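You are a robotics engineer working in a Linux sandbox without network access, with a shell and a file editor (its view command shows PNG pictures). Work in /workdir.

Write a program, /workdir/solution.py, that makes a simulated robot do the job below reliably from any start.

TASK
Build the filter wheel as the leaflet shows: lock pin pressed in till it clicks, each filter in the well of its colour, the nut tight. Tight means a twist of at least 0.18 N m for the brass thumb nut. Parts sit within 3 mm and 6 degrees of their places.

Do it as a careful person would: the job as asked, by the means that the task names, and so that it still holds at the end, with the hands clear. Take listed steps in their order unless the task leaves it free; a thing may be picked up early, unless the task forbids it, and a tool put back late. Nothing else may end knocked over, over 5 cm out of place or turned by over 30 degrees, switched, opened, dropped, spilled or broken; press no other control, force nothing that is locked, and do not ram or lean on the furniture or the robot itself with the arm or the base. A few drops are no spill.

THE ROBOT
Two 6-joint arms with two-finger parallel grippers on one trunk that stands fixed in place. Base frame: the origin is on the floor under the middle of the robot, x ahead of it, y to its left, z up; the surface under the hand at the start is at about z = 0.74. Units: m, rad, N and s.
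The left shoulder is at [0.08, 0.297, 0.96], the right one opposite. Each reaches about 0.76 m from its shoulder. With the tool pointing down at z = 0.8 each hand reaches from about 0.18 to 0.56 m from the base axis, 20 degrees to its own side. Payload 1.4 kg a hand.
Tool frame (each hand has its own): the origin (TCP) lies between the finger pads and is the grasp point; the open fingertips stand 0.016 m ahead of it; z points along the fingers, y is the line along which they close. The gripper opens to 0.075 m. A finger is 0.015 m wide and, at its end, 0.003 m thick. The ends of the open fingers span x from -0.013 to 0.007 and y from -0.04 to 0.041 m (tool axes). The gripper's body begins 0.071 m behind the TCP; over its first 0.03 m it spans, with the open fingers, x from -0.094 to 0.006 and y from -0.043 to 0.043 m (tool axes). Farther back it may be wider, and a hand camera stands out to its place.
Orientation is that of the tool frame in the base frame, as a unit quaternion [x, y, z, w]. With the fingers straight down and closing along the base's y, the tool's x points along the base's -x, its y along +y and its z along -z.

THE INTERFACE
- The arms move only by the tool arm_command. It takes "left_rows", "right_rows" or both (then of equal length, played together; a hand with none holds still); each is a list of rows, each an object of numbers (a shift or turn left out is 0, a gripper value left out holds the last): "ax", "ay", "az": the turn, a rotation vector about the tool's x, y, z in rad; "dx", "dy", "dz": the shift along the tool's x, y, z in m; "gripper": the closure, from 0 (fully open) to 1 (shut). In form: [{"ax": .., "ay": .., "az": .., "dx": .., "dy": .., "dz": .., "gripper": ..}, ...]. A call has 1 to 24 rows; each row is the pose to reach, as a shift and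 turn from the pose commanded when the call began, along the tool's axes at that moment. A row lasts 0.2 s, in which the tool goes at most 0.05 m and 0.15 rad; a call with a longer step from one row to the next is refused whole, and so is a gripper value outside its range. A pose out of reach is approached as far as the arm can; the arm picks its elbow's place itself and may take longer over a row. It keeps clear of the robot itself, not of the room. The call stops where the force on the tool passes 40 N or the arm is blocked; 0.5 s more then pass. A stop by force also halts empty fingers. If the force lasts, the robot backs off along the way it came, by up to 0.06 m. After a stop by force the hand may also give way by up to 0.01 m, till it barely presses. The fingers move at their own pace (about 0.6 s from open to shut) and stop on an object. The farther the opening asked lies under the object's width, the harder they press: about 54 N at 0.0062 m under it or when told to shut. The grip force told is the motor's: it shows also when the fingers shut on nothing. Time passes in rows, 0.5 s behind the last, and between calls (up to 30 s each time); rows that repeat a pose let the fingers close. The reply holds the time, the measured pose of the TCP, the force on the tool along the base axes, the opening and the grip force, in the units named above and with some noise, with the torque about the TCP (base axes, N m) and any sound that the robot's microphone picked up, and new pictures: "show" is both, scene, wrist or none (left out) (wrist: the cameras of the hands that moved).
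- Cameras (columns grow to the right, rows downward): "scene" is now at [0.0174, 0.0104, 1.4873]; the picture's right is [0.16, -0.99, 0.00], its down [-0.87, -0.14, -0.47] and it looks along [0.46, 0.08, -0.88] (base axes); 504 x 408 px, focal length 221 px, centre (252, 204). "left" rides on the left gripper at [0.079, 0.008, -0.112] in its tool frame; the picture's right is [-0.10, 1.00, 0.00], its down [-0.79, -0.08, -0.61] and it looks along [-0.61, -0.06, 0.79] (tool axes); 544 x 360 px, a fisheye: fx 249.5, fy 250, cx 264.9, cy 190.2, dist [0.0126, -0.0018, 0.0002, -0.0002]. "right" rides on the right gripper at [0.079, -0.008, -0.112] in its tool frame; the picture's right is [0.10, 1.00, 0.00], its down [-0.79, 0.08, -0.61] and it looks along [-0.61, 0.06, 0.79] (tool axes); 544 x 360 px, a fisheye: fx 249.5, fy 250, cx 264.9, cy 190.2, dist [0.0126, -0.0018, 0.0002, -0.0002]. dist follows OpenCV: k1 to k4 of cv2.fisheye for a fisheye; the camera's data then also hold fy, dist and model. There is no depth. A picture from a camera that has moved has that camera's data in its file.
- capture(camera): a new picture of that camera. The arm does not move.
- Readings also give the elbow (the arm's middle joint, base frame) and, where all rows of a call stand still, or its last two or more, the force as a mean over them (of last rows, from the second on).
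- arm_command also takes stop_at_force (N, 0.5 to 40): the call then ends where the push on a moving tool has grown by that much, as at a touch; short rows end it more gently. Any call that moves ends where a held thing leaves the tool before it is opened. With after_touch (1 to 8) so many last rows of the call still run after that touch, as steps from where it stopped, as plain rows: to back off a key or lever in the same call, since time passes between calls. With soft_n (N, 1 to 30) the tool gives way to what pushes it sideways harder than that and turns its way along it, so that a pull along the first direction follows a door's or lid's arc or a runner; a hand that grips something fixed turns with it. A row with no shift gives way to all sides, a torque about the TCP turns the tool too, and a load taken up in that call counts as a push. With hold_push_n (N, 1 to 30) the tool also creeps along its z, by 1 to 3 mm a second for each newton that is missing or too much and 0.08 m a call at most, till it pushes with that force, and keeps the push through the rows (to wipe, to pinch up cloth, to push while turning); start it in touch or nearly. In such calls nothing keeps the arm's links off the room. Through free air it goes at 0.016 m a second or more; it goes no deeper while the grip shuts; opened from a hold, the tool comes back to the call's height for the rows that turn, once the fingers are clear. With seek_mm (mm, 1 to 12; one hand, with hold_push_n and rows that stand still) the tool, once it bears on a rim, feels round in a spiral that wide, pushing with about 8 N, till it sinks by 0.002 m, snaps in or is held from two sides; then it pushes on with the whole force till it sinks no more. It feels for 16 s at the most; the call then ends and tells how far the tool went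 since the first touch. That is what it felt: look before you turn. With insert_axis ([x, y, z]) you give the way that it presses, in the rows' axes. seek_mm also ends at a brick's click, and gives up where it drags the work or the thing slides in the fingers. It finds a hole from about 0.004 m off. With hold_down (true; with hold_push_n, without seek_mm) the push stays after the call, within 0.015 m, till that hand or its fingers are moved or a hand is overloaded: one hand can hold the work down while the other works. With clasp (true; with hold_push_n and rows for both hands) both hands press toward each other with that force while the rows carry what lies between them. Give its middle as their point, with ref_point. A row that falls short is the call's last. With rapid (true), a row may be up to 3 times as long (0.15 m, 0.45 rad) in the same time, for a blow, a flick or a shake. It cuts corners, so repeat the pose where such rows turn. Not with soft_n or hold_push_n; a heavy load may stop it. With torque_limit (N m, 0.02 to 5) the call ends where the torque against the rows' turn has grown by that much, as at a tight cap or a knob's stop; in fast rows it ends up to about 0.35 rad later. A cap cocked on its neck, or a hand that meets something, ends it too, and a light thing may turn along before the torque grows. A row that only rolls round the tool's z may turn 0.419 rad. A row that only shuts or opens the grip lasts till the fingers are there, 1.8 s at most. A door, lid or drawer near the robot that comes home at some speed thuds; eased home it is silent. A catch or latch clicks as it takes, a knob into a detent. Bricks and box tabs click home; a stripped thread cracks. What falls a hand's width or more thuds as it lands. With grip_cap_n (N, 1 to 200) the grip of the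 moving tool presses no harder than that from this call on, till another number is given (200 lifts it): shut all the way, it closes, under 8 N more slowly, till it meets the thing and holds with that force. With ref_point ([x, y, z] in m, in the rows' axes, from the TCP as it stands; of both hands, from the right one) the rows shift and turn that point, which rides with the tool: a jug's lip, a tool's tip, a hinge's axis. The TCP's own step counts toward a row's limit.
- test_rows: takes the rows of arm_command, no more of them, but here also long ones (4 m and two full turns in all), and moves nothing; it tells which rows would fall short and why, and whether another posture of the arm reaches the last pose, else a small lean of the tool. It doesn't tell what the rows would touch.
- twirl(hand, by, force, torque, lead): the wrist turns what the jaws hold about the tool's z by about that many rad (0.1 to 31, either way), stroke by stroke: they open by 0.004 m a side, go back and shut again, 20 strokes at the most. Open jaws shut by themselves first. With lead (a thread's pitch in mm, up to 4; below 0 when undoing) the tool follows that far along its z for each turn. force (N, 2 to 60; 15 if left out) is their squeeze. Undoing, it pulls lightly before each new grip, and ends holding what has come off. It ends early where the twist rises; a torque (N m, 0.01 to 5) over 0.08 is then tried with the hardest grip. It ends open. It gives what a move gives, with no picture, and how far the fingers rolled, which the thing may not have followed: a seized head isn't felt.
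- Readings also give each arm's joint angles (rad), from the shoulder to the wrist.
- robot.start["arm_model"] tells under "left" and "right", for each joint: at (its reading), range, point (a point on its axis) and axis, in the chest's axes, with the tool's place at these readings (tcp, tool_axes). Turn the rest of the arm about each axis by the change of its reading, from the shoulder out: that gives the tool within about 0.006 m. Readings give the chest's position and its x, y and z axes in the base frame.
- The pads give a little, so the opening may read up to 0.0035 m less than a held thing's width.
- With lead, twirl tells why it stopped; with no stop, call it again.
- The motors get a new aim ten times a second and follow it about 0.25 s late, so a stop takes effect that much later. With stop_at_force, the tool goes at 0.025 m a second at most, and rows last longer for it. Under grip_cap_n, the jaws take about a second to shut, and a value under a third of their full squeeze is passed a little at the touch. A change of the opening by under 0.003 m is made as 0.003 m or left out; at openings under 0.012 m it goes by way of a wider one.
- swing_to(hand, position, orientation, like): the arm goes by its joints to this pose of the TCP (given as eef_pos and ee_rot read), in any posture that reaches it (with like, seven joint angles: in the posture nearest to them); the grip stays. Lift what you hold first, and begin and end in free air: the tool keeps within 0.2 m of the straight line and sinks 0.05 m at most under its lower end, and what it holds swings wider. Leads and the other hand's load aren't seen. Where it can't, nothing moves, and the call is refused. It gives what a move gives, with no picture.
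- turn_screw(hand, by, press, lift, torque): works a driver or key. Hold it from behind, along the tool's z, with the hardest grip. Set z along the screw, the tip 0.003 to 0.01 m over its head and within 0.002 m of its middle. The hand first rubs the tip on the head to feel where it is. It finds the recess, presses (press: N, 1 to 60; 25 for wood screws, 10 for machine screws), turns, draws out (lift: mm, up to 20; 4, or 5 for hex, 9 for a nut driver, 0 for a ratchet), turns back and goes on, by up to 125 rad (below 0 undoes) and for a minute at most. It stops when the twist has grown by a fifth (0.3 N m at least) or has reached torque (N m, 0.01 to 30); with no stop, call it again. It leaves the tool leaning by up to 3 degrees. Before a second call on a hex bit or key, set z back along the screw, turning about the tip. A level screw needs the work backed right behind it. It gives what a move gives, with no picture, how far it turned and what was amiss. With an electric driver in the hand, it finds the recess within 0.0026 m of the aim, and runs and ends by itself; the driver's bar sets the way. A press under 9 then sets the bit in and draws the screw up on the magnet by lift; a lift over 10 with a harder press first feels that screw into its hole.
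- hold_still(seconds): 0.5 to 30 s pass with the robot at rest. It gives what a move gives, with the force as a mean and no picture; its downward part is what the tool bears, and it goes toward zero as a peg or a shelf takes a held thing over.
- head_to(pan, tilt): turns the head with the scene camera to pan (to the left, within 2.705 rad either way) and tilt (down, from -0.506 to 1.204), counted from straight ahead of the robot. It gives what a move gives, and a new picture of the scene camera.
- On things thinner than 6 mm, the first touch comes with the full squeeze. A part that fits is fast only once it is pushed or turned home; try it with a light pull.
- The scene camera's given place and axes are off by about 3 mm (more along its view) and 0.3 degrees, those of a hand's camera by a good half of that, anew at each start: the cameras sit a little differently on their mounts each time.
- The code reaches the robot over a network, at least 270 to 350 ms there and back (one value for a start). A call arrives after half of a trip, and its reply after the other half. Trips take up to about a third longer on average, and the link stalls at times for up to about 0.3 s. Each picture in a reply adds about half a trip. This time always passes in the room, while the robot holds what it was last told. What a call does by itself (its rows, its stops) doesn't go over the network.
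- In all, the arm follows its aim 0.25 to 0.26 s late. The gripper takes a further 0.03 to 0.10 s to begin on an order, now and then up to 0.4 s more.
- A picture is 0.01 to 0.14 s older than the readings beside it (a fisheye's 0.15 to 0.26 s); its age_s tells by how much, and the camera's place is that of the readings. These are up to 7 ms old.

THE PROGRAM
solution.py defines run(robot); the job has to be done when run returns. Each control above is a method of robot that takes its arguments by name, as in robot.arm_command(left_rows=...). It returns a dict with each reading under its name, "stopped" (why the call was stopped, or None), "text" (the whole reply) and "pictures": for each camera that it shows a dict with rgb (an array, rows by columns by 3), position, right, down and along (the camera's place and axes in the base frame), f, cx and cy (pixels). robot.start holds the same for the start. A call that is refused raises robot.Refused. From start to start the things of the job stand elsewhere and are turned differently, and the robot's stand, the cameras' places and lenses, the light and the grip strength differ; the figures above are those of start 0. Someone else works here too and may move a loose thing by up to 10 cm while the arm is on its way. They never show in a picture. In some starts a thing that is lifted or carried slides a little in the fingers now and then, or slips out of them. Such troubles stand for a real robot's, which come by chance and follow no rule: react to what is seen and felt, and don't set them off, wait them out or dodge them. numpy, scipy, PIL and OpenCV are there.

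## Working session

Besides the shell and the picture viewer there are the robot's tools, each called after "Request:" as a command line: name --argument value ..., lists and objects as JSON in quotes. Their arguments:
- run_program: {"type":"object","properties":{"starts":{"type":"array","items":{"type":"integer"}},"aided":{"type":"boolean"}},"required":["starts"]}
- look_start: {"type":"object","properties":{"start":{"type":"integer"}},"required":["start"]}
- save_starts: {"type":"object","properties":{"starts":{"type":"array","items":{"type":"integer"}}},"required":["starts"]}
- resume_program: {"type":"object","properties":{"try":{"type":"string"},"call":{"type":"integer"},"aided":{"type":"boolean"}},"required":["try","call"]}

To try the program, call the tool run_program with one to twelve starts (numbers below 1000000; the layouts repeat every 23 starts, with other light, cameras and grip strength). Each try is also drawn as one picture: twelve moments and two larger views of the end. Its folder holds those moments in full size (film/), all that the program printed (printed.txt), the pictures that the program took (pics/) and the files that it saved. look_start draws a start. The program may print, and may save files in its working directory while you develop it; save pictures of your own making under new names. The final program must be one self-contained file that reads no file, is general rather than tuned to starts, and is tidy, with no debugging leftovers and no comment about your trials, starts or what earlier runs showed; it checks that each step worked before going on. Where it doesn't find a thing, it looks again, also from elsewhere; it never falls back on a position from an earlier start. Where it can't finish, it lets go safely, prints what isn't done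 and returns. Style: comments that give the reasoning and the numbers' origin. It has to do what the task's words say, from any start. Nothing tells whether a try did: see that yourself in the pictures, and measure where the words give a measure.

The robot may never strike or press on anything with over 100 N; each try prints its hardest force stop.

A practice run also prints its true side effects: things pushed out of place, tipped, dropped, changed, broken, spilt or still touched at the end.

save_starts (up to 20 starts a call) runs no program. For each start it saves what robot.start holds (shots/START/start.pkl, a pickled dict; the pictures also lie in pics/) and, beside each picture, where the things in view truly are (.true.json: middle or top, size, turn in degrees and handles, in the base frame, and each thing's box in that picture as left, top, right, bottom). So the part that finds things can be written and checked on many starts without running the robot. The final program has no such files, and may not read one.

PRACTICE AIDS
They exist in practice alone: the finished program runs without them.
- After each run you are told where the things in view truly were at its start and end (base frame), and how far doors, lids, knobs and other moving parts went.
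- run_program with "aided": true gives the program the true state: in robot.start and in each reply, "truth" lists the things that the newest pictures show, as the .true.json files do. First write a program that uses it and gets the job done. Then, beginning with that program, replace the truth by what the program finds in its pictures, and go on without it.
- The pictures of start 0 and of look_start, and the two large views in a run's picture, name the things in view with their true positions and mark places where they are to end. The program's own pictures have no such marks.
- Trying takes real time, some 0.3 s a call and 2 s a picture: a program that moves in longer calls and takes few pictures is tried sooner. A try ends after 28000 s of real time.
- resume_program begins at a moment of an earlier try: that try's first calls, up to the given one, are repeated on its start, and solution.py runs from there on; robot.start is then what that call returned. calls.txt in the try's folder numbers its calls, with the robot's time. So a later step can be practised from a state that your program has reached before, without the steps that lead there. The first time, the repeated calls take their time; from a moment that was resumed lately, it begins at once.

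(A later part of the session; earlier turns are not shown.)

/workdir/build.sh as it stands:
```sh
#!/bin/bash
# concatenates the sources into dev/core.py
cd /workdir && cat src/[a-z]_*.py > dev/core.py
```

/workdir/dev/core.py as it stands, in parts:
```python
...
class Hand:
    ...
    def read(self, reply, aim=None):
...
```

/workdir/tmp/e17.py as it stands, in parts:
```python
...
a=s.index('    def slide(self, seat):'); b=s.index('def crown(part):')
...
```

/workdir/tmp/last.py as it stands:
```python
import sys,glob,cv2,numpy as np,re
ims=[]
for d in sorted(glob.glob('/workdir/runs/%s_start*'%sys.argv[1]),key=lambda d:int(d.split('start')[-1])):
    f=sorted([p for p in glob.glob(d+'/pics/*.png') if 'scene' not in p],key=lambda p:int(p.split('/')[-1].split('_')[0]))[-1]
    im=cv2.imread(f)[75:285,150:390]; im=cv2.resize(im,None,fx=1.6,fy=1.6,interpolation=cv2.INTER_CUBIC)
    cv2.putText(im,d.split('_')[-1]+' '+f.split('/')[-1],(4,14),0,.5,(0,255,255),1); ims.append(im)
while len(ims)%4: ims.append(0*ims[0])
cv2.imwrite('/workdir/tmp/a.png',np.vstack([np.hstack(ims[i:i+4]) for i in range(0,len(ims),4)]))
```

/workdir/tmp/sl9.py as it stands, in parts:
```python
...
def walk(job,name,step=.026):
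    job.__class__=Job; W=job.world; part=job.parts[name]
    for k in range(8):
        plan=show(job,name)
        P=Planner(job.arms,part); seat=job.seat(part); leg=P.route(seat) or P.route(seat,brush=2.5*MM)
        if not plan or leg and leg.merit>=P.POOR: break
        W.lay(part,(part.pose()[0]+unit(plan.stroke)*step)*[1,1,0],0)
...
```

```bash
cd /workdir; ./build.sh; awk 'length>120{print FILENAME": "FNR}' dev/core.py; python -m pyflakes dev/core.py 2>&1 | head; python - <<'EOF'
import ast,re,collections
src=open('dev/core.py').read(); t=ast.parse(src)
names=[n.name for n in ast.walk(t) if isinstance(n,(ast.FunctionDef,ast.ClassDef))]
for n in t.body:
    if isinstance(n,ast.Assign):
        for x in ast.walk(n.targets[0]):
            if isinstance(x,ast.Name): names.append(x.id)
    if isinstance(n,(ast.Import,ast.ImportFrom)): names+=[(a.asname or a.name) for a in n.names]
print([n for n in set(names) if len(re.findall(r'\b'+n+r'\b',src))<2])
print(re.findall(r'.*\b(?:trial|run \d|start \d|layout|debug|earlier run|open\().*',src))
EOF
cat src/a_geom.py src/b_shapes.py
```

```text
python3.13: No module named pyflakes
[]
[]
"""Build the filter wheel: collar, diffuser, turret, lock pin, six filter cells, keeper, washer, nut.

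The motors place the fingers to some millimetres only, and the parts fit to about one. So each
picture is fitted with models of the parts and of the fingers, and every move is aimed by that fit.
Each step is checked by sight or by feel; after a setback the part is looked for and tried again.
"""
import itertools
from collections import Counter, namedtuple

import cv2
import numpy as np
from scipy.optimize import linear_sum_assignment
from scipy.spatial.transform import Rotation

MM = 1e-3
DEG = np.pi / 180
TABLE = 0.74
EX, EY, EZ = np.eye(3)
DOWN = np.diag([-1.0, 1.0, -1.0])       # fingers straight down, closing along the base's y


class Trouble(Exception):
    """A step did not work out."""


class Lost(Trouble):
    """A part is not where it was believed to be."""

    def __init__(self, part, how='is not where it was'):
        super().__init__(f'the {part.name} {how}')
        self.part = part


# ---------------------------------------------------------------- geometry

def rot(vector):
    return cv2.Rodrigues(np.asarray(vector, float))[0]


def rotvec(R):
    return Rotation.from_matrix(R).as_rotvec()


def unit(v):
    return v / (np.linalg.norm(v, axis=-1, keepdims=True) + 1e-12)


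def skew(v):
    return np.array([[0, -v[2], v[1]], [v[2], 0, -v[0]], [-v[1], v[0], 0]])


def wrap(angle):
    return (angle + np.pi) % (2 * np.pi) - np.pi


def heading(v):
    return np.arctan2(v[1], v[0])


def pitch(v):
    return np.arctan2(v[0], v[2])


def polar(radius, angle, z=0.0):
    return np.array([radius * np.cos(angle), radius * np.sin(angle), z])


def attitude(yaw, lean):
    """Tool axes for fingers that lean from the vertical toward the direction yaw.

    With a positive lean the hand's camera is on the low side."""
    return rot(yaw * EZ) @ rot(-lean * EY) @ DOWN


class Lens:
    """Pinhole or OpenCV fisheye projection, in the camera's axes."""

    def __init__(self, picture):
        self.f = np.array([picture['f'], picture.get('fy', picture['f'])], float)
        self.centre = np.array([picture['cx'], picture['cy']], float)
        self.bend = None if picture.get('dist') is None else [*picture['dist'][::-1], 1.0]

    def project(self, points):
        if self.bend is None:
            return points[..., :2] / np.maximum(points[..., 2:], MM) * self.f + self.centre
        off = np.linalg.norm(points[..., :2], axis=-1, keepdims=True) + 1e-12
        angle = np.arctan2(off, points[..., 2:])
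        return points[..., :2] * angle * np.polyval(self.bend, angle ** 2) / off * self.f + self.centre

    def rays(self, pixels):
        flat = (pixels - self.centre) / self.f
        off = np.linalg.norm(flat, axis=-1, keepdims=True) + 1e-12
        if self.bend is None:
            angle = np.arctan(off)
        else:
            angle = off
            for _ in range(3):
                angle = off / np.polyval(self.bend, angle ** 2)
        return np.concatenate([flat / off * np.sin(angle), np.cos(angle)], -1)


class Chain:
    """Kinematics of one arm, from robot.start['arm_model']."""

    JOINTS = [0, 1, 3, 4, 5, 6]         # the third of the seven readings is no real joint
    BEND = 0.36     # with a straighter elbow its friction would read as the 40 N that stop a call
    FOLD = 2.75     # with a sharper elbow the hand may meet the upper arm
    # Measured on the arms: each joint's stiffness in N m/rad, and how far its aim must lead before
    # it breaks loose, in rad, signed so that a shake of all of them barely moves the tool.
    STIFF = np.array([40, 80, 80, 10, 10, 8])
    STICK = np.array([4, 12, -12, 8, 5, 5]) * 1e-3

    def __init__(self, start, side):
        model = start['arm_model'][side]
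        origin, axes = np.array(start['chest position']), np.array(start['chest axes']).T
        self.home = np.array(model['at'])[self.JOINTS]
        self.low, self.high = np.array(model['range'])[self.JOINTS].T
        self.high[2] = self.FOLD
        self.points = np.array(model['point'])[self.JOINTS] @ axes.T + origin
        self.axes = unit(np.array(model['axis'])[self.JOINTS] @ axes.T)
        self.tcp = axes @ model['tcp'] + origin
        self.tool = Rotation.from_matrix(axes @ np.array(model['tool_axes']).T).as_matrix()
        self.shoulder = self.points[0]
        rest = self.home.copy()
        rest[0] -= heading(np.cross(self.axes[1], EZ)) / self.axes[0, 2]
        rest[4] -= np.arcsin(self.axes[5] @ self.axes[3]) / (np.cross(self.axes[4], self.axes[5]) @ self.axes[3])
        rest[5] = 0
        p, R, J, points = self.forward(rest)
        axes = J[3:].T
        wrist = points[5] + axes[5] * (axes[5] @ (points[4] - points[5]))
        self.rest = rest, R, axes, points, wrist, R.T @ (wrist - p)

    def forward(self, q):
        """Tool place, tool axes, 6 x 6 Jacobian, and a point on each joint's axis."""
        R, shift = np.eye(3), np.zeros(3)
        axes, points = np.empty((6, 3)), np.empty((6, 3))
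        for i in range(6):
            axes[i], points[i] = R @ self.axes[i], R @ self.points[i] + shift
            R = R @ rot(self.axes[i] * (q[i] - self.home[i]))
            shift = points[i] - R @ self.points[i]
        p = R @ self.tcp + shift
        return p, R @ self.tool, np.hstack([np.cross(axes, p - points), axes]).T, points

    def inverse(self, p, R, bend=BEND):
        """Joint angles, elbow up, for a tool pose, and their margin: how far they are from a stop
        in rad, or from the end of the reach in dm; negative if the pose is out of reach.

        The arm is a base turn, three pitch joints in one plane, and a yaw and a roll joint whose
        axes meet. All is reckoned from a rest pose that has that plane along the base's x."""
        rest, tool, axes, points, wrist, in_tool = self.rest
        target = p + R @ in_tool - self.shoulder
        back = rot(-heading(target) * EZ)
        turn = back @ R @ tool.T
        roll_axis = turn @ axes[5]
        swivel = np.arcsin(np.clip(roll_axis[1] / np.cross(axes[4], axes[5])[1], -1, 1))
        dip = wrap(pitch(roll_axis) - pitch(axes[5]))
        roll = cv2.Rodrigues(rot(-swivel * axes[4]) @ rot(-dip * EY) @ turn)[0].ravel() @ axes[5]
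        span = back @ target + self.shoulder - rot(dip * EY) @ (wrist - points[3]) - points[1]
        upper, fore = points[2] - points[1], points[3] - points[2]
        a, b, c = (np.hypot(v[0], v[2]) for v in (upper, fore, span))
        spare = np.sqrt(a * a + b * b + 2 * a * b * np.cos(bend)) - c
        c += min(spare, 0)
        lift, drop = np.arccos(np.clip([(a * a + c * c - b * b) / (2 * a * c),
                                        (b * b + c * c - a * a) / (2 * b * c)], -1, 1))
        first, second = pitch(span) - lift - pitch(upper), pitch(span) + drop - pitch(fore)
        q = rest + [heading(target) * axes[0, 2], first, second - first, dip - second, swivel, roll]
        return q, min(10 * spare, np.min(q - self.low), np.min(self.high - q))

    def loads(self, q):
        """Each joint's torque from 1 kg at the elbow, at the wrist and in the hand, in N m."""
        p, R, J, points = self.forward(q)
        torque = np.zeros(6)
        for place, carriers in ((points[2], 2), (points[3], 3), (p + R @ [-0.04, 0, -0.13], 6)):
            moments = np.cross(place - points[:carriers], -9.81 * EZ)
            torque[:carriers] += np.sum(J[3:, :carriers].T * moments, axis=1)
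        return torque


# ---------------------------------------------------------------- shapes
#
# Sizes are in mm, each part with its origin in the middle of its underside. They are the
# parts' own, as measured with the hand cameras. Colours are linear RGB over the table's.

BLACK, GREY, STEEL = (0.05, 0.05, 0.05), (0.38, 0.4, 0.46), (1.3, 1.33, 1.4)
WHITE, BRASS, SLATE = (1.9, 1.95, 2.05), (0.6, 0.36, 0.04), (0.115, 0.125, 0.155)
GLOW, DARK = (1.7, 1.5, 0.7), (0.08, 0.08, 0.08)
TINTS = {'purple': (0.4, 0.13, 0.85), 'blue': (0.085, 0.31, 1.25), 'green': (0.07, 0.65, 0.19),
         'yellow': (1.6, 1.18, 0.06), 'orange': (1.6, 0.48, 0.07), 'red': (1.18, 0.08, 0.075)}
# In the hand's shadow these may be brighter or darker than the table: only their outlines tell.
PALE = ('diffuser', 'washer')
# The wells lie on a 52 mm circle, at these angles from the turret's tab.
WELLS = {name: polar(52 * MM, angle * DEG) for name, angle in
         dict(purple=210, blue=150, green=90, yellow=30, orange=330, red=270).items()}
WINDOW = np.array([0, -52, 38]) * MM
SOCKET = np.array([88, 0, 38]) * MM


class Tube:
    """An upright cylinder, perhaps with holes (x, y, radius) right through it."""

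    def __init__(self, colour, radius, low, high, at=(0, 0), bore=0, holes=(), bevel=0.0,
                 edges='top foot wall bore'):
        self.colour, self.edges = np.array(colour), edges.split()
        self.radius, self.low, self.high, self.bevel = np.array([radius, low, high, bevel]) * MM
        self.at, self.bore = np.array([*at[:2], 0]) * MM, bore * MM
        self.holes = [np.array(hole) * MM for hole in ([(*at[:2], bore)] if bore else holes)]
        self.middle = self.at + EZ * (self.low + self.high) / 2
        self.span = np.hypot(self.radius, (self.high - self.low) / 2)

    @staticmethod
    def chord(origin, rays, x, y, radius):
        """Where rays enter and leave an endless upright cylinder (NaN for a miss)."""
        offset, flat = origin[:2] - (x, y), rays[:, :2]
        a, b = np.sum(flat * flat, axis=1) + 1e-12, flat @ offset
        square = b * b - a * (offset @ offset - radius ** 2)
        root = np.sqrt(np.where(square > 0, square, np.nan))
        return (-b - root) / a, (-b + root) / a

    def hit(self, origin, rays):
        """Distance along each ray (inf for a miss) and the surface's normal there."""
        faces = (np.array([[self.low], [self.high]]) - origin[2]) / (rays[:, 2] + 1e-12)
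        enter, leave = self.chord(origin, rays, *self.at[:2], self.radius)
        near, far = np.maximum(enter, faces.min(0)), np.minimum(leave, faces.max(0))
        outward = (origin + near[:, None] * rays - self.at) * [1, 1, 0] / self.radius
        normals = np.where((near > enter)[:, None], -np.sign(rays[:, 2:]) * EZ, outward)
        for hole in self.holes:
            enter, leave = self.chord(origin, rays, *hole)
            inside = (enter < near) & (near < leave)
            near = np.where(inside, leave, near)
            normals[inside] = -0.8 * EZ     # little light gets into a hole
        return np.where((near < far) & (near > 0), near, np.inf), normals

    def curves(self, step):
        """Edges as (points, tangents, outward directions, radius of rounding)."""
        rims = (('top', self.radius - self.bevel, self.high - self.bevel, 1, 1, self.bevel),
                ('foot', self.radius - self.bevel, self.low + self.bevel, 1, -1, self.bevel),
                ('bore', self.bore, self.high, -1, 1, 0))
        for name, radius, z, out, up, rounding in rims:
            if name in self.edges and radius > 0:
                count = int(np.clip(2 * np.pi * radius / step, 8, 80))
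                angles = (np.arange(count) + 0.5) * 2 * np.pi / count
                radial = np.c_[np.cos(angles), np.sin(angles), 0 * angles]
                yield self.at + radius * radial + z * EZ, np.cross(EZ, radial), unit(out * radial + up * EZ), rounding
        if 'wall' in self.edges:
            for sense in (1, -1):
                yield line(self.at + (self.low + self.bevel) * EZ,
                           self.at + (self.high - self.bevel) * EZ, step, None, self.radius, sense)

    def gap(self, points):
        """Distance of points from the solid, holes not counted; negative inside."""
        out = np.linalg.norm((points - self.at)[:, :2], axis=1) - self.radius
        up = np.maximum(self.low - points[:, 2], points[:, 2] - self.high)
        return np.hypot(np.maximum(out, 0), np.maximum(up, 0)) + np.minimum(np.maximum(out, up), 0)


def line(a, b, step, outward, rounding, sense=1):
    count = int(np.clip(np.linalg.norm(b - a) / step, 1, 30))
    points = a + np.outer((np.arange(count) + 0.5) / count, b - a)
    tangents = np.tile(sense * unit(b - a), (count, 1))
    return points, tangents, None if outward is None else np.tile(outward, (count, 1)), rounding


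class Block:
    """A convex solid: all points with normal . point <= offset for each (normal, offset)."""

    def __init__(self, colour, planes, middle, span, lines=()):
        planes = np.array(planes, float)
        planes /= np.linalg.norm(planes[:, :3], axis=1, keepdims=True)
        self.colour, self.normals, self.offsets = np.array(colour), planes[:, :3], planes[:, 3] * MM
        self.middle, self.span, self.lines = np.array(middle) * MM, span * MM, lines

    def hit(self, origin, rays):
        slope = rays @ self.normals.T + 1e-12
        reach = (self.offsets - self.normals @ origin) / slope
        entries = np.where(slope < 0, reach, -np.inf)
        near, far = entries.max(1), np.where(slope > 0, reach, np.inf).min(1)
        return np.where((near < far) & (near > 0), near, np.inf), self.normals[entries.argmax(1)]

    def curves(self, step):
        for a, b, outward, rounding in self.lines:
            yield line(np.array(a) * MM, np.array(b) * MM, step, unit(np.array(outward, float)), rounding * MM)

    def gap(self, points):
        beyond = points @ self.normals.T - self.offsets
        return beyond.max(1)


def box(colour, low, high, rounding=None):
    """An upright box; with a radius of rounding its twelve edges can be fitted to a picture."""
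    low, high = np.array(low, float), np.array(high, float)
    middle, half, lines = (low + high) / 2, (high - low) / 2, []
    if rounding is not None:
        for axis, signs in itertools.product(range(3), itertools.product((-1, 1), repeat=2)):
            outward, along = np.insert(signs, axis, 0), np.eye(3)[axis] * (half[axis] - 2 * rounding)
            centre = middle + outward * (half - rounding)
            lines.append((centre - along, centre + along, outward, rounding))
    planes = np.vstack([np.c_[np.eye(3), high], -np.c_[np.eye(3), low]])
    return Block(colour, planes, middle, np.linalg.norm(half), lines)


def cell(tint):
    """A black ring with a coloured band, and glass at both ends."""
    return [Tube(BLACK, 15.95, 0, 14.8, bevel=0.3),
            Tube(tint, 15.96, 5, 10.8, edges='top'),
            Tube(tint, 13.05, -0.1, 15.1, edges='top foot')]


def leaflet():
    """An A3 sheet that leans back by 30 degrees, with its pictures as dark patches."""
    up, back = np.array([0.5, 0, 0.866]), np.array([0.866, 0, -0.5])

    def patch(shade, left, right, low, high, proud=0.3, deep=0):
        planes = [(*up, high), (*-up, -low), (*EY, -left), (*-EY, right), (*-back, proud), (*back, deep)]
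        middle = up * (low + high) / 2 - EY * (left + right) / 2
        return Block((shade,) * 3, planes, middle, np.hypot(right - left, high - low) / 2 + deep)

    return [patch(1.4, -212, 212, 0, 303, proud=0, deep=6),
            patch(0.2, -145, -60, 22, 72), patch(0.25, 62, 142, 9, 74),
            patch(0.5, -190, -120, 105, 148), patch(0.55, -102, 199, 92, 130),
            patch(0.15, -194, -117, 193, 237), patch(0.5, -93, 172, 190, 232),
            patch(0.6, -206, 0, 272, 292)]


SHAPES = {
    'floor': [box((np.nan,) * 3, (-1500, -1500, -2), (0, 1500, -1))],   # masks what lies off the table
    'leaflet': leaflet(),
    'lamp': [box(SLATE, (-100, -88, 1.4), (104, 88, 38), rounding=4),
             Tube(STEEL, 22.1, 38, 41, at=WINDOW / MM, bore=18.5, edges='top'),
             Tube(GLOW, 18.5, 38, 38.2, at=WINDOW / MM, edges=''),
             Tube(WHITE, 8.85, 38, 51, at=SOCKET / MM, bore=3.1, edges='top wall bore'),
             Tube(SLATE, 5, 38, 86, edges=''),
             Tube(GREY, 3, 86, 104, edges='')],
    'turret': [Tube(GREY, 78, 0.4, 4.2, holes=[(*well[:2] / MM, 14) for well in WELLS.values()],
                    edges='top foot'),
               Tube(GREY, 10.5, 0.4, 4.1, at=SOCKET / MM, bore=3.5, edges='top foot'),
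               Tube(GREY, 15, 4.2, 34, bore=5.5, edges='top wall bore'),
               *[Tube(TINTS[name], 20.4, 4.2, 9, at=well / MM, bore=16.5, edges='top foot bore')
                 for name, well in WELLS.items()]],
    'collar': [Tube(BRASS, 12, 0, 14, bore=5.5, bevel=0.3, edges='top foot wall')],
    'diffuser': [Tube(WHITE, 17.7, 0, 11.9, edges='top')],
    'pin': [Tube(TINTS['red'], 7, 14, 34, bevel=0.8), Tube(GREY, 2.5, 0, 14, edges='wall')],
    'holder': [Tube(SLATE, 24, 0, 2.5, edges='top foot'), Tube(SLATE, 20, 2.5, 20, bore=3.6, edges='top wall bore')],
    **{name: cell(tint) for name, tint in TINTS.items()},
    'keeper': [Tube(BLACK, 39.1, 0, 2, bore=15.5, edges='top foot'), Tube(BLACK, 19.5, 2, 14, bore=15.5)],
    'washer': [Tube(WHITE, 17.85, 0, 10, bore=3.4, edges='top bore')],
    'nut': [Tube(BRASS, 14.1, 4, 15, bore=3.1, bevel=0.3, edges='top wall bore'),
            Tube(BRASS, 8.5, 0, 4, bore=3.1, edges='')],
}

# Where test_rows says that a hand meets the robot's body, with 20 mm to spare.
TRUNK = box(DARK, (-300, -500, 0), (175, 500, 865))

# The diameter that the jaws take, and from where to where along the axis; how far above the part's
# underside the fingers must end, to clear the rims around its seat (mm); its weight (N).
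Grip = namedtuple('Grip', 'width low high clear weight')
GRIPS = {name: Grip(*np.array(sizes) * MM, weight) for name, (*sizes, weight) in dict(
    collar=(24, 0, 14, 2, 0.4), diffuser=(35.4, 0, 12, 4, 0.15), turret=(30, 4, 34, 12, 2.6),
    pin=(14, 14, 34, 17, 0.05), keeper=(39, 2, 14, 3.5, 0.2), washer=(35.7, 0, 10, 1, 0.25),
    nut=(28, 4, 15, 5, 0.6), **dict.fromkeys(TINTS, (32, 0, 15, 6, 0.35))).items()}
TWINS = [('collar', 'nut'), ('diffuser', 'washer'), tuple(TINTS)]     # parts of like shape


def waist(name):
    return (GRIPS[name].low + GRIPS[name].high) / 2 * EZ


def axis_of(yaw, tilt):
    return rot(yaw * EZ) @ rot(-tilt * EY) @ EZ


def underside(name, tilt):
    """How far a tilted part reaches below the middle of its gripped length."""
    return max(solid.radius * abs(np.sin(tilt)) + (waist(name)[2] - z) * np.cos(tilt)
               for solid in SHAPES[name] for z in (solid.low, solid.high))


def hand_shape(opening):
    """The two wedge fingers and the gripper's body, in the tool's axes."""
    solids, half = [], opening / 2 / MM
    for s in (-1, 1):
        common = [(1, 0, 0, 6.6), (0, -s, 0, -half), (0, 0, 1, 16.8), (0, 0, -1, 75),
                  (-1, 0, 0.895, 19.3), (0, s, 0, half + 24)]
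        corners = [(-34, 1.1, -16.5), (-6.9, -0.5, 13.8), (6, 0, 16.85), (6.6, 2.7, 17.1),
                   (6.65, 7.67, -11.2), (6.8, 20.4, -42)]
        corners = [(x, s * (half + y), z) for x, y, z in corners]
        outline = [(a, b, out, 0) for a, b, out in
                   zip(corners, corners[1:], [(0, -s, 0), (0, -s, 0), EZ, (0, s, 0), (0, s, 0)])]
        middle = (-30, s * (half + 10), -35)
        solids += [Block(DARK, common + [(0, s, 0.176, half + 5.7)], middle, 70, outline),
                   Block(DARK, common + [(0, s, 0.412, half + 3.1)], middle, 70)]
    # The body is marked as of unknown colour, which masks it in the pictures.
    return solids + [box((np.nan,) * 3, (-94, -max(half + 30, 55), -200), (9, max(half + 30, 55), -57))]
```

```bash
cd /workdir; cp dev/core.py solution.py; cp solution.py tmp/sol_073.py; python -c "import solution"; wc -l solution.py
```

```text
2148 solution.py
```

Request:
run_program --starts '[102,103,104,105,107,108,109,110,111,113,114,129]'

```text
start 102: the program ran to its end; ended at 1521 s after 438 calls; force stops 0; side effects: none; picture: runs/073_start102/film.png
truly, at the start (base frame, m): filter viewer lamp middle [0.522, 0.041, 0.792], turned -91.0 degrees; opal diffuser middle [0.378, 0.137, 0.746], turned 154.0 degrees; brass collar middle [0.38, 0.269, 0.747], turned 44.0 degrees; filter turret middle [0.581, 0.297, 0.757], turned 166.0 degrees; red filter cell middle [0.612, -0.343, 0.748], turned -131.0 degrees; orange filter cell middle [0.456, -0.202, 0.748], turned -120.0 degrees; yellow filter cell middle [0.524, -0.331, 0.748], turned 110.0 degrees; green filter cell middle [0.512, -0.12, 0.748], turned 19.0 degrees; blue filter cell middle [0.637, -0.192, 0.748],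 turned -4.0 degrees; purple filter cell middle [0.394, -0.087, 0.748], turned -33.0 degrees; keeper ring middle [0.703, -0.307, 0.747], turned -160.0 degrees; thick washer middle [0.543, -0.196, 0.745], turned -38.0 degrees; brass thumb nut middle [0.453, -0.147, 0.747], turned 70.0 degrees; lock pin middle [0.553, 0.426, 0.747], turned -55.0 degrees; pin holder middle [0.425, 0.375, 0.75], turned -90.0 degrees
truly, at the end (base frame, m): filter viewer lamp middle [0.522, 0.041, 0.792], turned -91.0 degrees; filter turret middle [0.521, 0.032, 0.809], turned -91.0 degrees; red filter cell middle [0.469, 0.044, 0.804], turned -91.0 degrees; orange filter cell middle [0.495, -0.002, 0.804], turned -99.0 degrees; yellow filter cell middle [0.547, -0.003, 0.804], turned 140.0 degrees; green filter cell middle [0.574, 0.042, 0.804], turned 19.0 degrees; blue filter cell middle [0.548, 0.088, 0.804], turned 26.0 degrees; purple filter cell middle [0.497, 0.088, 0.804], turned -13.0 degrees; keeper ring middle [0.521, 0.043, 0.819], turned -121.0 degrees; thick washer middle [0.521, 0.042, 0.832], turned -7.0 degrees; brass thumb nut middle [0.522, 0.043, 0.844], turned 78.0 degrees; lock pin middle [0.52, -0.045, 0.798], turned 142.0 degrees; pin holder middle [0.425, 0.375, 0.75], turned -90.0 degrees
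The pin has clicked, under a push of 24 N.
The nut is tight: the wrist reads 0.37 N m.
The filter wheel is built.

start 103: the program ran to its end; ended at 1856 s after 536 calls; force stops 0; side effects: none; picture: runs/073_start103/film.png
truly, at the start (base frame, m): filter viewer lamp middle [0.523, -0.009, 0.792], turned 109.0 degrees; opal diffuser middle [0.358, 0.245, 0.746], turned -78.0 degrees; brass collar middle [0.337, 0.059, 0.747], turned 37.0 degrees; filter turret middle [0.509, 0.239, 0.757], turned 25.0 degrees; red filter cell middle [0.551, -0.25, 0.748], turned -138.0 degrees; orange filter cell middle [0.48, -0.227, 0.748], turned 149.0 degrees; yellow filter cell middle [0.348, -0.389, 0.748], turned -10.0 degrees; green filter cell middle [0.424, -0.334, 0.748], turned 126.0 degrees; blue filter cell middle [0.35, -0.314, 0.748], turned 88.0 degrees; purple filter cell middle [0.553, -0.313, 0.748], turned -18.0 degrees; keeper ring middle [0.346, -0.235, 0.747], turned -79.0 degrees; thick washer middle [0.391, -0.447, 0.745], turned -162.0 degrees; brass thumb nut middle [0.622, -0.297, 0.747], turned -15.0 degrees; lock pin middle [0.313, 0.303, 0.747], turned 43.0 degrees; pin holder middle [0.375, 0.325, 0.75], turned -90.0 degrees
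truly, at the end (base frame, m): filter viewer lamp middle [0.523, -0.009, 0.792], turned 109.0 degrees; filter turret middle [0.52, 0.0, 0.809], turned 109.0 degrees; red filter cell middle [0.572, 0.007, 0.804], turned -147.0 degrees; orange filter cell middle [0.534, 0.041, 0.804], turned -171.0 degrees; yellow filter cell middle [0.484, 0.023, 0.804], turned 49.0 degrees; green filter cell middle [0.475, -0.028, 0.804], turned 57.0 degrees; blue filter cell middle [0.514, -0.061, 0.804], turned 8.0 degrees; purple filter cell middle [0.563, -0.044, 0.804], turned 13.0 degrees; keeper ring middle [0.524, -0.01, 0.819], turned -49.0 degrees; thick washer middle [0.524, -0.01, 0.832], turned -113.0 degrees; brass thumb nut middle [0.524, -0.01, 0.844], turned -1.0 degrees; lock pin middle [0.495, 0.073, 0.798], turned 86.0 degrees; pin holder middle [0.375, 0.325, 0.75], turned -90.0 degrees
Setback: the diffuser stays on a rim
The pin has clicked, under a push of 24 N.
The nut is tight: the wrist reads 0.48 N m.
The filter wheel is built.

start 104: the program ran to its end; ended at 1765 s after 553 calls; force stops 0; side effects: none; picture: runs/073_start104/film.png
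truly, at the start (base frame, m): filter viewer lamp middle [0.539, 0.179, 0.792], turned -7.0 degrees; opal diffuser middle [0.39, 0.37, 0.746], turned 72.0 degrees; brass collar middle [0.463, 0.566, 0.747], turned -101.0 degrees; filter turret middle [0.68, 0.463, 0.757], turned -11.0 degrees; red filter cell middle [0.478, -0.189, 0.748], turned 57.0 degrees; orange filter cell middle [0.625, -0.116, 0.748], turned 157.0 degrees; yellow filter cell middle [0.482, -0.3, 0.748], turned 25.0 degrees; green filter cell middle [0.419, -0.1, 0.748], turned 37.0 degrees; blue filter cell middle [0.557, -0.022, 0.748], turned 43.0 degrees; purple filter cell middle [0.674, -0.293, 0.748], turned 39.0 degrees; keeper ring middle [0.436, 0.006, 0.747], turned 103.0 degrees; thick washer middle [0.42, -0.173, 0.745], turned -4.0 degrees; brass thumb nut middle [0.539, -0.189, 0.747], turned -78.0 degrees; lock pin middle [0.39, 0.234, 0.747], turned 66.0 degrees; pin holder middle [0.425, 0.475, 0.75], turned -90.0 degrees
truly, at the end (base frame, m): filter viewer lamp middle [0.539, 0.179, 0.792], turned -7.0 degrees; filter turret middle [0.547, 0.178, 0.809], turned -7.0 degrees; red filter cell middle [0.531, 0.128, 0.804], turned 87.0 degrees; orange filter cell middle [0.579, 0.148, 0.804], turned -164.0 degrees; yellow filter cell middle [0.585, 0.2, 0.804], turned 95.0 degrees; green filter cell middle [0.543, 0.231, 0.804], turned 76.0 degrees; blue filter cell middle [0.495, 0.211, 0.804], turned 62.0 degrees; purple filter cell middle [0.489, 0.16, 0.804], turned 88.0 degrees; keeper ring middle [0.538, 0.18, 0.819], turned 133.0 degrees; thick washer middle [0.537, 0.179, 0.832], turned 36.0 degrees; brass thumb nut middle [0.537, 0.179, 0.844], turned -34.0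 degrees; lock pin middle [0.625, 0.169, 0.798], turned 130.0 degrees; pin holder middle [0.425, 0.475, 0.75], turned -90.0 degrees
Setback: that is the nut, not the collar
Setback: the diffuser is not where it was
The pin has clicked, under a push of 24 N.
The nut is tight: the wrist reads 0.41 N m.
The filter wheel is built.

start 105: the program ran to its end; ended at 1439 s after 410 calls; force stops 0; side effects: none; picture: runs/073_start105/film.png
truly, at the start (base frame, m): filter viewer lamp middle [0.433, 0.238, 0.792], turned 178.0 degrees; opal diffuser middle [0.552, 0.382, 0.746], turned -94.0 degrees; brass collar middle [0.396, 0.371, 0.747], turned 0.0 degrees; filter turret middle [0.622, 0.509, 0.757], turned -180.0 degrees; red filter cell middle [0.4, -0.045, 0.748], turned -134.0 degrees; orange filter cell middle [0.506, -0.183, 0.748], turned -3.0 degrees; yellow filter cell middle [0.364, -0.191, 0.748], turned 178.0 degrees; green filter cell middle [0.538, -0.078, 0.748], turned 138.0 degrees; blue filter cell middle [0.326, 0.086, 0.748], turned 26.0 degrees; purple filter cell middle [0.715, -0.12, 0.748], turned -114.0 degrees; keeper ring middle [0.424, 0.067, 0.747], turned 101.0 degrees; thick washer middle [0.598, 0.148, 0.745], turned -89.0 degrees; brass thumb nut middle [0.359, -0.119, 0.747], turned 160.0 degrees; lock pin middle [0.355, 0.615, 0.747], turned 112.0 degrees; pin holder middle [0.375, 0.525, 0.75], turned -90.0 degrees
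truly, at the end (base frame, m): filter viewer lamp middle [0.433, 0.238, 0.792], turned 178.0 degrees; filter turret middle [0.425, 0.238, 0.809], turned 178.0 degrees; red filter cell middle [0.436, 0.289, 0.804], turned -174.0 degrees; orange filter cell middle [0.391, 0.266, 0.804], turned 37.0 degrees; yellow filter cell middle [0.388, 0.213, 0.804], turned -101.0 degrees; green filter cell middle [0.433, 0.186, 0.804], turned -172.0 degrees; blue filter cell middle [0.478, 0.209, 0.804], turned 56.0 degrees; purple filter cell middle [0.481, 0.262, 0.804], turned -43.0 degrees; keeper ring middle [0.435, 0.238, 0.819], turned 121.0 degrees; thick washer middle [0.435, 0.238, 0.832], turned -80.0 degrees; brass thumb nut middle [0.435, 0.237, 0.844], turned 85.0 degrees; lock pin middle [0.347, 0.241, 0.798], turned -86.0 degrees; pin holder middle [0.375, 0.525, 0.75], turned -90.0 degrees
Setback: that is the washer, not the diffuser
The pin has clicked, under a push of 29 N.
The nut is tight: the wrist reads 0.47 N m.
The filter wheel is built.

start 107: the program ran to its end; ended at 1839 s after 551 calls; force stops 0; side effects: none; picture: runs/073_start107/film.png
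truly, at the start (base frame, m): filter viewer lamp middle [0.535, 0.016, 0.792], turned -107.0 degrees; opal diffuser middle [0.383, 0.02, 0.746], turned 169.0 degrees; brass collar middle [0.503, 0.187, 0.747], turned 154.0 degrees; filter turret middle [0.614, 0.354, 0.757], turned 6.0 degrees; red filter cell middle [0.574, -0.225, 0.748], turned 44.0 degrees; orange filter cell middle [0.74, -0.255, 0.748], turned 146.0 degrees; yellow filter cell middle [0.471, -0.152, 0.748], turned -106.0 degrees; green filter cell middle [0.371, -0.411, 0.748], turned 172.0 degrees; blue filter cell middle [0.683, -0.285, 0.748], turned -2.0 degrees; purple filter cell middle [0.556, -0.167, 0.748], turned -81.0 degrees; keeper ring middle [0.463, -0.422, 0.747], turned -90.0 degrees; thick washer middle [0.578, -0.329, 0.745], turned -147.0 degrees; brass thumb nut middle [0.446, -0.212, 0.747], turned -90.0 degrees; lock pin middle [0.424, 0.234, 0.747], turned -145.0 degrees; pin holder middle [0.425, 0.325, 0.75], turned -90.0 degrees
truly, at the end (base frame, m): filter viewer lamp middle [0.535, 0.016, 0.792], turned -107.0 degrees; filter turret middle [0.532, 0.008, 0.809], turned -107.0 degrees; red filter cell middle [0.486, 0.033, 0.804], turned 73.0 degrees; orange filter cell middle [0.497, -0.017, 0.804], turned 166.0 degrees; yellow filter cell middle [0.547, -0.033, 0.804], turned -96.0 degrees; green filter cell middle [0.585, 0.003, 0.804], turned -67.0 degrees; blue filter cell middle [0.574, 0.053, 0.804], turned 27.0 degrees; purple filter cell middle [0.524, 0.069, 0.804], turned -62.0 degrees; keeper ring middle [0.535, 0.017, 0.819], turned -40.0 degrees; thick washer middle [0.536, 0.018, 0.832], turned -107.0 degrees; brass thumb nut middle [0.536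, 0.018, 0.844], turned -58.0 degrees; pin holder middle [0.425, 0.325, 0.75], turned -90.0 degrees
Setback: that is the washer, not the diffuser
Setback: the diffuser stays on a rim
The pin has clicked, under a push of 24 N.
Setback: the washer is not where it was
The nut is tight: the wrist reads 0.40 N m.
The filter wheel is built.

start 108: the program ran to its end; ended at 1424 s after 411 calls; force stops 0; side effects: none; picture: runs/073_start108/film.png
truly, at the start (base frame, m): filter viewer lamp middle [0.476, 0.111, 0.792], turned -93.0 degrees; opal diffuser middle [0.419, 0.295, 0.746], turned 36.0 degrees; brass collar middle [0.482, 0.498, 0.747], turned -3.0 degrees; filter turret middle [0.566, 0.359, 0.757], turned 9.0 degrees; red filter cell middle [0.534, -0.203, 0.748], turned -149.0 degrees; orange filter cell middle [0.636, 0.166, 0.748], turned 155.0 degrees; yellow filter cell middle [0.641, -0.267, 0.748], turned 6.0 degrees; green filter cell middle [0.395, -0.394, 0.748], turned -116.0 degrees; blue filter cell middle [0.48, -0.045, 0.748], turned 169.0 degrees; purple filter cell middle [0.456, -0.257, 0.748], turned -53.0 degrees; keeper ring middle [0.427, -0.141, 0.747], turned 127.0 degrees; thick washer middle [0.612, -0.044, 0.745], turned -17.0 degrees; brass thumb nut middle [0.4, -0.264, 0.747], turned -88.0 degrees; lock pin middle [0.45, 0.552, 0.747], turned 111.0 degrees; pin holder middle [0.425, 0.425, 0.75], turned -90.0 degrees
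truly, at the end (base frame, m): filter viewer lamp middle [0.476, 0.111, 0.792], turned -93.0 degrees; filter turret middle [0.476, 0.103, 0.809], turned -93.0 degrees; red filter cell middle [0.425, 0.116, 0.804], turned -108.0 degrees; orange filter cell middle [0.449, 0.069, 0.804], turned 165.0 degrees; yellow filter cell middle [0.501, 0.067, 0.804], turned 47.0 degrees; green filter cell middle [0.529, 0.111, 0.804], turned 14.0 degrees; blue filter cell middle [0.505, 0.156, 0.804], turned -171.0 degrees; purple filter cell middle [0.453, 0.159, 0.804], turned -13.0 degrees; keeper ring middle [0.476, 0.113, 0.819], turned 157.0 degrees; thick washer middle [0.477, 0.113, 0.832], turned -6.0 degrees; brass thumb nut middle [0.477, 0.113, 0.844], turned -118.0 degrees; pin holder middle [0.425, 0.425, 0.75], turned -90.0 degrees
Setback: the collar is not where it was
The pin has clicked, under a push of 24 N.
The nut is tight: the wrist reads 0.49 N m.
The filter wheel is built.

start 109: the program ran to its end; ended at 1434 s after 413 calls; force stops 0; side effects: none; picture: runs/073_start109/film.png
truly, at the start (base frame, m): filter viewer lamp middle [0.46, 0.138, 0.792], turned -90.0 degrees; opal diffuser middle [0.325, 0.168, 0.746], turned 162.0 degrees; brass collar middle [0.462, 0.348, 0.747], turned -28.0 degrees; filter turret middle [0.638, 0.487, 0.757], turned 53.0 degrees; red filter cell middle [0.558, -0.025, 0.748], turned 165.0 degrees; orange filter cell middle [0.63, 0.024, 0.748], turned 98.0 degrees; yellow filter cell middle [0.391, -0.167, 0.748], turned -90.0 degrees; green filter cell middle [0.607, 0.132, 0.748], turned 99.0 degrees; blue filter cell middle [0.619, -0.114, 0.748], turned -50.0 degrees; purple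 filter cell middle [0.332, 0.052, 0.748], turned 34.0 degrees; keeper ring middle [0.42, -0.088, 0.747], turned -15.0 degrees; thick washer middle [0.477, -0.304, 0.745], turned 168.0 degrees; brass thumb nut middle [0.441, -0.21, 0.747], turned 101.0 degrees; lock pin middle [0.41, 0.276, 0.747], turned -155.0 degrees; pin holder middle [0.375, 0.475, 0.75], turned -90.0 degrees
truly, at the end (base frame, m): filter viewer lamp middle [0.46, 0.138, 0.792], turned -90.0 degrees; filter turret middle [0.46, 0.13, 0.809], turned -90.0 degrees; red filter cell middle [0.408, 0.14, 0.804], turned -175.0 degrees; orange filter cell middle [0.434, 0.095, 0.804], turned 117.0 degrees; yellow filter cell middle [0.486, 0.095, 0.804], turned -71.0 degrees; green filter cell middle [0.512, 0.14, 0.804], turned 129.0 degrees; blue filter cell middle [0.486, 0.185, 0.804], turned -21.0 degrees; purple filter cell middle [0.433, 0.185, 0.804], turned 124.0 degrees; keeper ring middle [0.461, 0.14, 0.819], turned 15.0 degrees; thick washer middle [0.46, 0.14, 0.832], turned -155.0 degrees; brass thumb nut middle [0.46, 0.14, 0.844], turned 103.0 degrees; pin holder middle [0.375, 0.475, 0.75], turned -90.0 degrees
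The pin has clicked, under a push of 19 N.
The nut is tight: the wrist reads 0.37 N m.
The filter wheel is built.

start 110: the program ran to its end; ended at 1367 s after 406 calls; force stops 0; side effects: none; picture: runs/073_start110/film.png
truly, at the start (base frame, m): filter viewer lamp middle [0.458, 0.172, 0.792], turned 92.0 degrees; opal diffuser middle [0.325, 0.168, 0.746], turned 156.0 degrees; brass collar middle [0.323, 0.453, 0.747], turned 87.0 degrees; filter turret middle [0.513, 0.457, 0.757], turned 3.0 degrees; red filter cell middle [0.384, -0.189, 0.748], turned -59.0 degrees; orange filter cell middle [0.324, -0.218, 0.748], turned -66.0 degrees; yellow filter cell middle [0.522, -0.238, 0.748], turned -15.0 degrees; green filter cell middle [0.434, -0.251, 0.748], turned 159.0 degrees; blue filter cell middle [0.369, 0.029, 0.748], turned 178.0 degrees; purple filter cell middle [0.592, -0.089, 0.748], turned -160.0 degrees; keeper ring middle [0.433, -0.052, 0.747], turned -3.0 degrees; thick washer middle [0.605, 0.244, 0.745], turned -37.0 degrees; brass thumb nut middle [0.572, -0.155, 0.747], turned -65.0 degrees; lock pin middle [0.497, 0.334, 0.747], turned 7.0 degrees; pin holder middle [0.375, 0.525, 0.75], turned -90.0 degrees
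truly, at the end (base frame, m): filter viewer lamp middle [0.458, 0.172, 0.792], turned 92.0 degrees; filter turret middle [0.457, 0.18, 0.809], turned 92.0 degrees; red filter cell middle [0.51, 0.172, 0.804], turned -18.0 degrees; orange filter cell middle [0.481, 0.216, 0.804], turned -17.0 degrees; yellow filter cell middle [0.43, 0.215, 0.804], turned 25.0 degrees; green filter cell middle [0.405, 0.168, 0.804], turned -173.0 degrees; blue filter cell middle [0.433, 0.124, 0.804], turned -171.0 degrees; purple filter cell middle [0.486, 0.126, 0.804], turned -129.0 degrees; keeper ring middle [0.458, 0.17, 0.819], turned 16.0 degrees; thick washer middle [0.458, 0.17, 0.832], turned -37.0 degrees; brass thumb nut middle [0.458, 0.17, 0.844], turned -46.0 degrees; lock pin middle [0.455, 0.258, 0.798], turned 90.0 degrees; pin holder middle [0.375, 0.525, 0.75], turned -90.0 degrees
The pin has clicked, under a push of 19 N.
Setback: the green is not where it was
The nut is tight: the wrist reads 0.44 N m.
The filter wheel is built.

start 111: the program ran to its end; ended at 1427 s after 416 calls; force stops 0; side effects: none; picture: runs/073_start111/film.png
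truly, at the start (base frame, m): filter viewer lamp middle [0.505, 0.154, 0.792], turned -89.0 degrees; opal diffuser middle [0.339, 0.282, 0.746], turned 162.0 degrees; brass collar middle [0.385, 0.345, 0.747], turned 146.0 degrees; filter turret middle [0.541, 0.389, 0.757], turned -69.0 degrees; red filter cell middle [0.558, -0.039, 0.748], turned -50.0 degrees; orange filter cell middle [0.428, -0.257, 0.748], turned -152.0 degrees; yellow filter cell middle [0.501, -0.133, 0.748], turned 119.0 degrees; green filter cell middle [0.337, 0.124, 0.748], turned 13.0 degrees; blue filter cell middle [0.359, -0.241, 0.748], turned 128.0 degrees; purple filter cell middle [0.349, -0.133, 0.748], turned -28.0 degrees; keeper ring middle [0.445, -0.028, 0.747], turned -140.0 degrees; thick washer middle [0.503, -0.194, 0.745], turned -177.0 degrees; brass thumb nut middle [0.335, 0.0, 0.747], turned 30.0 degrees; lock pin middle [0.365, 0.418, 0.747], turned -12.0 degrees; pin holder middle [0.375, 0.475, 0.75], turned -90.0 degrees
truly, at the end (base frame, m): filter viewer lamp middle [0.505, 0.154, 0.792], turned -89.0 degrees; filter turret middle [0.504, 0.146, 0.809], turned -89.0 degrees; red filter cell middle [0.452, 0.156, 0.804], turned -49.0 degrees; orange filter cell middle [0.479, 0.111, 0.804], turned -152.0 degrees; yellow filter cell middle [0.531, 0.112, 0.804], turned 140.0 degrees; green filter cell middle [0.556, 0.157, 0.804], turned 24.0 degrees; blue filter cell middle [0.53, 0.202, 0.804], turned 177.0 degrees; purple filter cell middle [0.477, 0.202, 0.804], turned 22.0 degrees; keeper ring middle [0.504, 0.157, 0.819], turned -120.0 degrees; thick washer middle [0.505, 0.156, 0.832], turned -148.0 degrees; brass thumb nut middle [0.505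, 0.156, 0.844], turned 50.0 degrees; pin holder middle [0.375, 0.475, 0.75], turned -90.0 degrees
Setback: that is the nut, not the collar
The pin has clicked, under a push of 19 N.
The nut is tight: the wrist reads 0.38 N m.
The filter wheel is built.

start 113: the program ran to its end; ended at 1446 s after 428 calls; force stops 0; side effects: none; picture: runs/073_start113/film.png
truly, at the start (base frame, m): filter viewer lamp middle [0.48, 0.141, 0.792], turned 176.0 degrees; opal diffuser middle [0.527, 0.559, 0.746], turned 43.0 degrees; brass collar middle [0.397, 0.301, 0.747], turned -78.0 degrees; filter turret middle [0.556, 0.372, 0.757], turned 20.0 degrees; red filter cell middle [0.424, -0.119, 0.748], turned -103.0 degrees; orange filter cell middle [0.73, -0.16, 0.748], turned 14.0 degrees; yellow filter cell middle [0.642, -0.009, 0.748], turned -73.0 degrees; green filter cell middle [0.648, -0.1, 0.748], turned 9.0 degrees; blue filter cell middle [0.381, -0.187, 0.748], turned -34.0 degrees; purple filter cell middle [0.572, -0.042, 0.748], turned -160.0 degrees; keeper ring middle [0.451, -0.026, 0.747], turned 11.0 degrees; thick washer middle [0.576, -0.286, 0.745], turned 143.0 degrees; brass thumb nut middle [0.517, -0.178, 0.747], turned 126.0 degrees; lock pin middle [0.398, 0.39, 0.747], turned 166.0 degrees; pin holder middle [0.425, 0.475, 0.75], turned -90.0 degrees
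truly, at the end (base frame, m): filter viewer lamp middle [0.48, 0.141, 0.792], turned 176.0 degrees; filter turret middle [0.471, 0.142, 0.809], turned 177.0 degrees; red filter cell middle [0.485, 0.193, 0.804], turned -63.0 degrees; orange filter cell middle [0.438, 0.17, 0.804], turned 54.0 degrees; yellow filter cell middle [0.435, 0.118, 0.804], turned -52.0 degrees; green filter cell middle [0.479, 0.089, 0.804], turned 42.0 degrees; blue filter cell middle [0.525, 0.112, 0.804], turned 6.0 degrees; purple filter cell middle [0.528, 0.164, 0.804], turned -149.0 degrees; keeper ring middle [0.482, 0.141, 0.819], turned 32.0 degrees; thick washer middle [0.482, 0.141, 0.832], turned -168.0 degrees; brass thumb nut middle [0.482, 0.141, 0.844], turned 157.0 degrees; lock pin middle [0.394, 0.147, 0.798], turned -144.0 degrees; pin holder middle [0.425, 0.475, 0.75], turned -90.0 degrees
Setback: the turret has slipped from the fingers
The pin has clicked, under a push of 19 N.
Setback: the green is not where it was
The nut is tight: the wrist reads 0.38 N m.
The filter wheel is built.

start 114: the program ran to its end; ended at 1405 s after 405 calls; force stops 0; side effects: none; picture: runs/073_start114/film.png
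truly, at the start (base frame, m): filter viewer lamp middle [0.459, 0.075, 0.792], turned 152.0 degrees; opal diffuser middle [0.285, 0.299, 0.746], turned 70.0 degrees; brass collar middle [0.463, 0.558, 0.747], turned -38.0 degrees; filter turret middle [0.448, 0.355, 0.757], turned 13.0 degrees; red filter cell middle [0.338, -0.241, 0.748], turned -79.0 degrees; orange filter cell middle [0.388, -0.339, 0.748], turned -53.0 degrees; yellow filter cell middle [0.442, -0.124, 0.748], turned -69.0 degrees; green filter cell middle [0.278, -0.217, 0.748], turned -113.0 degrees; blue filter cell middle [0.525, -0.118, 0.748], turned -1.0 degrees; purple filter cell middle [0.486, -0.194, 0.748], turned 50.0 degrees; keeper ring middle [0.325, -0.106, 0.747], turned -89.0 degrees; thick washer middle [0.277, 0.196, 0.745], turned -160.0 degrees; brass thumb nut middle [0.676, -0.03, 0.747], turned 139.0 degrees; lock pin middle [0.257, 0.355, 0.747], turned -150.0 degrees; pin holder middle [0.325, 0.475, 0.75], turned -90.0 degrees
truly, at the end (base frame, m): filter viewer lamp middle [0.459, 0.075, 0.792], turned 152.0 degrees; filter turret middle [0.452, 0.079, 0.809], turned 152.0 degrees; red filter cell middle [0.486, 0.119, 0.804], turned -39.0 degrees; orange filter cell middle [0.433, 0.118, 0.804], turned -45.0 degrees; yellow filter cell middle [0.409, 0.072, 0.804], turned -38.0 degrees; green filter cell middle [0.436, 0.028, 0.804], turned -95.0 degrees; blue filter cell middle [0.488, 0.03, 0.804], turned 20.0 degrees; purple filter cell middle [0.513, 0.076, 0.804], turned 81.0 degrees; keeper ring middle [0.461, 0.074, 0.819], turned -59.0 degrees; thick washer middle [0.46, 0.074, 0.832], turned 99.0 degrees; brass thumb nut middle [0.461, 0.074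, 0.844], turned 150.0 degrees; lock pin middle [0.383, 0.116, 0.798], turned 100.0 degrees; pin holder middle [0.325, 0.475, 0.75], turned -90.0 degrees
The pin has clicked, under a push of 24 N.
Setback: the green is not where it was
The nut is tight: the wrist reads 0.37 N m.
The filter wheel is built.

start 129: the program ran to its end; ended at 1903 s after 542 calls; force stops 0; side effects: none; picture: runs/073_start129/film.png
truly, at the start (base frame, m): filter viewer lamp middle [0.51, -0.012, 0.792], turned -90.0 degrees; opal diffuser middle [0.438, 0.138, 0.746], turned 25.0 degrees; brass collar middle [0.52, 0.453, 0.747], turned 11.0 degrees; filter turret middle [0.582, 0.254, 0.757], turned 69.0 degrees; red filter cell middle [0.581, -0.202, 0.748], turned 17.0 degrees; orange filter cell middle [0.638, -0.063, 0.748], turned 95.0 degrees; yellow filter cell middle [0.522, -0.241, 0.748], turned 42.0 degrees; green filter cell middle [0.607, -0.34, 0.748], turned -158.0 degrees; blue filter cell middle [0.671, -0.001, 0.748], turned -174.0 degrees; purple filter cell middle [0.38, -0.087, 0.748], turned -174.0 degrees; keeper ring middle [0.416, -0.232, 0.747], turned -94.0 degrees; thick washer middle [0.382, -0.324, 0.745], turned 46.0 degrees; brass thumb nut middle [0.548, -0.316, 0.747], turned 57.0 degrees; lock pin middle [0.446, 0.434, 0.747], turned -130.0 degrees; pin holder middle [0.425, 0.325, 0.75], turned -90.0 degrees
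truly, at the end (base frame, m): filter viewer lamp middle [0.51, -0.012, 0.792], turned -90.0 degrees; filter turret middle [0.51, -0.02, 0.809], turned -90.0 degrees; red filter cell middle [0.458, -0.01, 0.804], turned 47.0 degrees; orange filter cell middle [0.484, -0.055, 0.804], turned 85.0 degrees; yellow filter cell middle [0.536, -0.055, 0.804], turned 62.0 degrees; green filter cell middle [0.562, -0.01, 0.804], turned -127.0 degrees; blue filter cell middle [0.536, 0.035, 0.804], turned -149.0 degrees; purple filter cell middle [0.485, 0.035, 0.804], turned -155.0 degrees; keeper ring middle [0.51, -0.01, 0.819], turned -73.0 degrees; thick washer middle [0.51, -0.01, 0.832], turned 126.0 degrees; brass thumb nut middle [0.51, -0.01, 0.844], turned 67.0 degrees; lock pin middle [0.51, -0.098, 0.798], turned -68.0 degrees; pin holder middle [0.425, 0.325, 0.75], turned -90.0 degrees
Setback: that is the washer, not the diffuser
The pin has clicked, under a push of 19 N.
The nut is tight: the wrist reads 0.39 N m.
The filter wheel is built.
```

```bash
cd /workdir; ls runs/073_start103 runs/073_start103/film; cat runs/073_start103/printed.txt; sed -n 1,5p runs/073_start103/calls.txt | cut -c1-250; python tmp/last.py 073
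```

```text
runs/073_start103:
calls.txt
film
film.png
pics
printed.txt
solution.py

runs/073_start103/film:
00_0s.png
01_63s.png
02_107s.png
03_176s.png
04_277s.png
05_442s.png
06_616s.png
07_850s.png
08_1047s.png
09_1292s.png
10_1512s.png
11_1856s.png
Setback: the diffuser stays on a rim
The pin has clicked, under a push of 24 N.
The nut is tight: the wrist reads 0.48 N m.
The filter wheel is built.
1 5.3 s arm_command
2 9.3 s arm_command
3 10.8 s head_to
4 29.0 s arm_command
5 31.0 s arm_command
```

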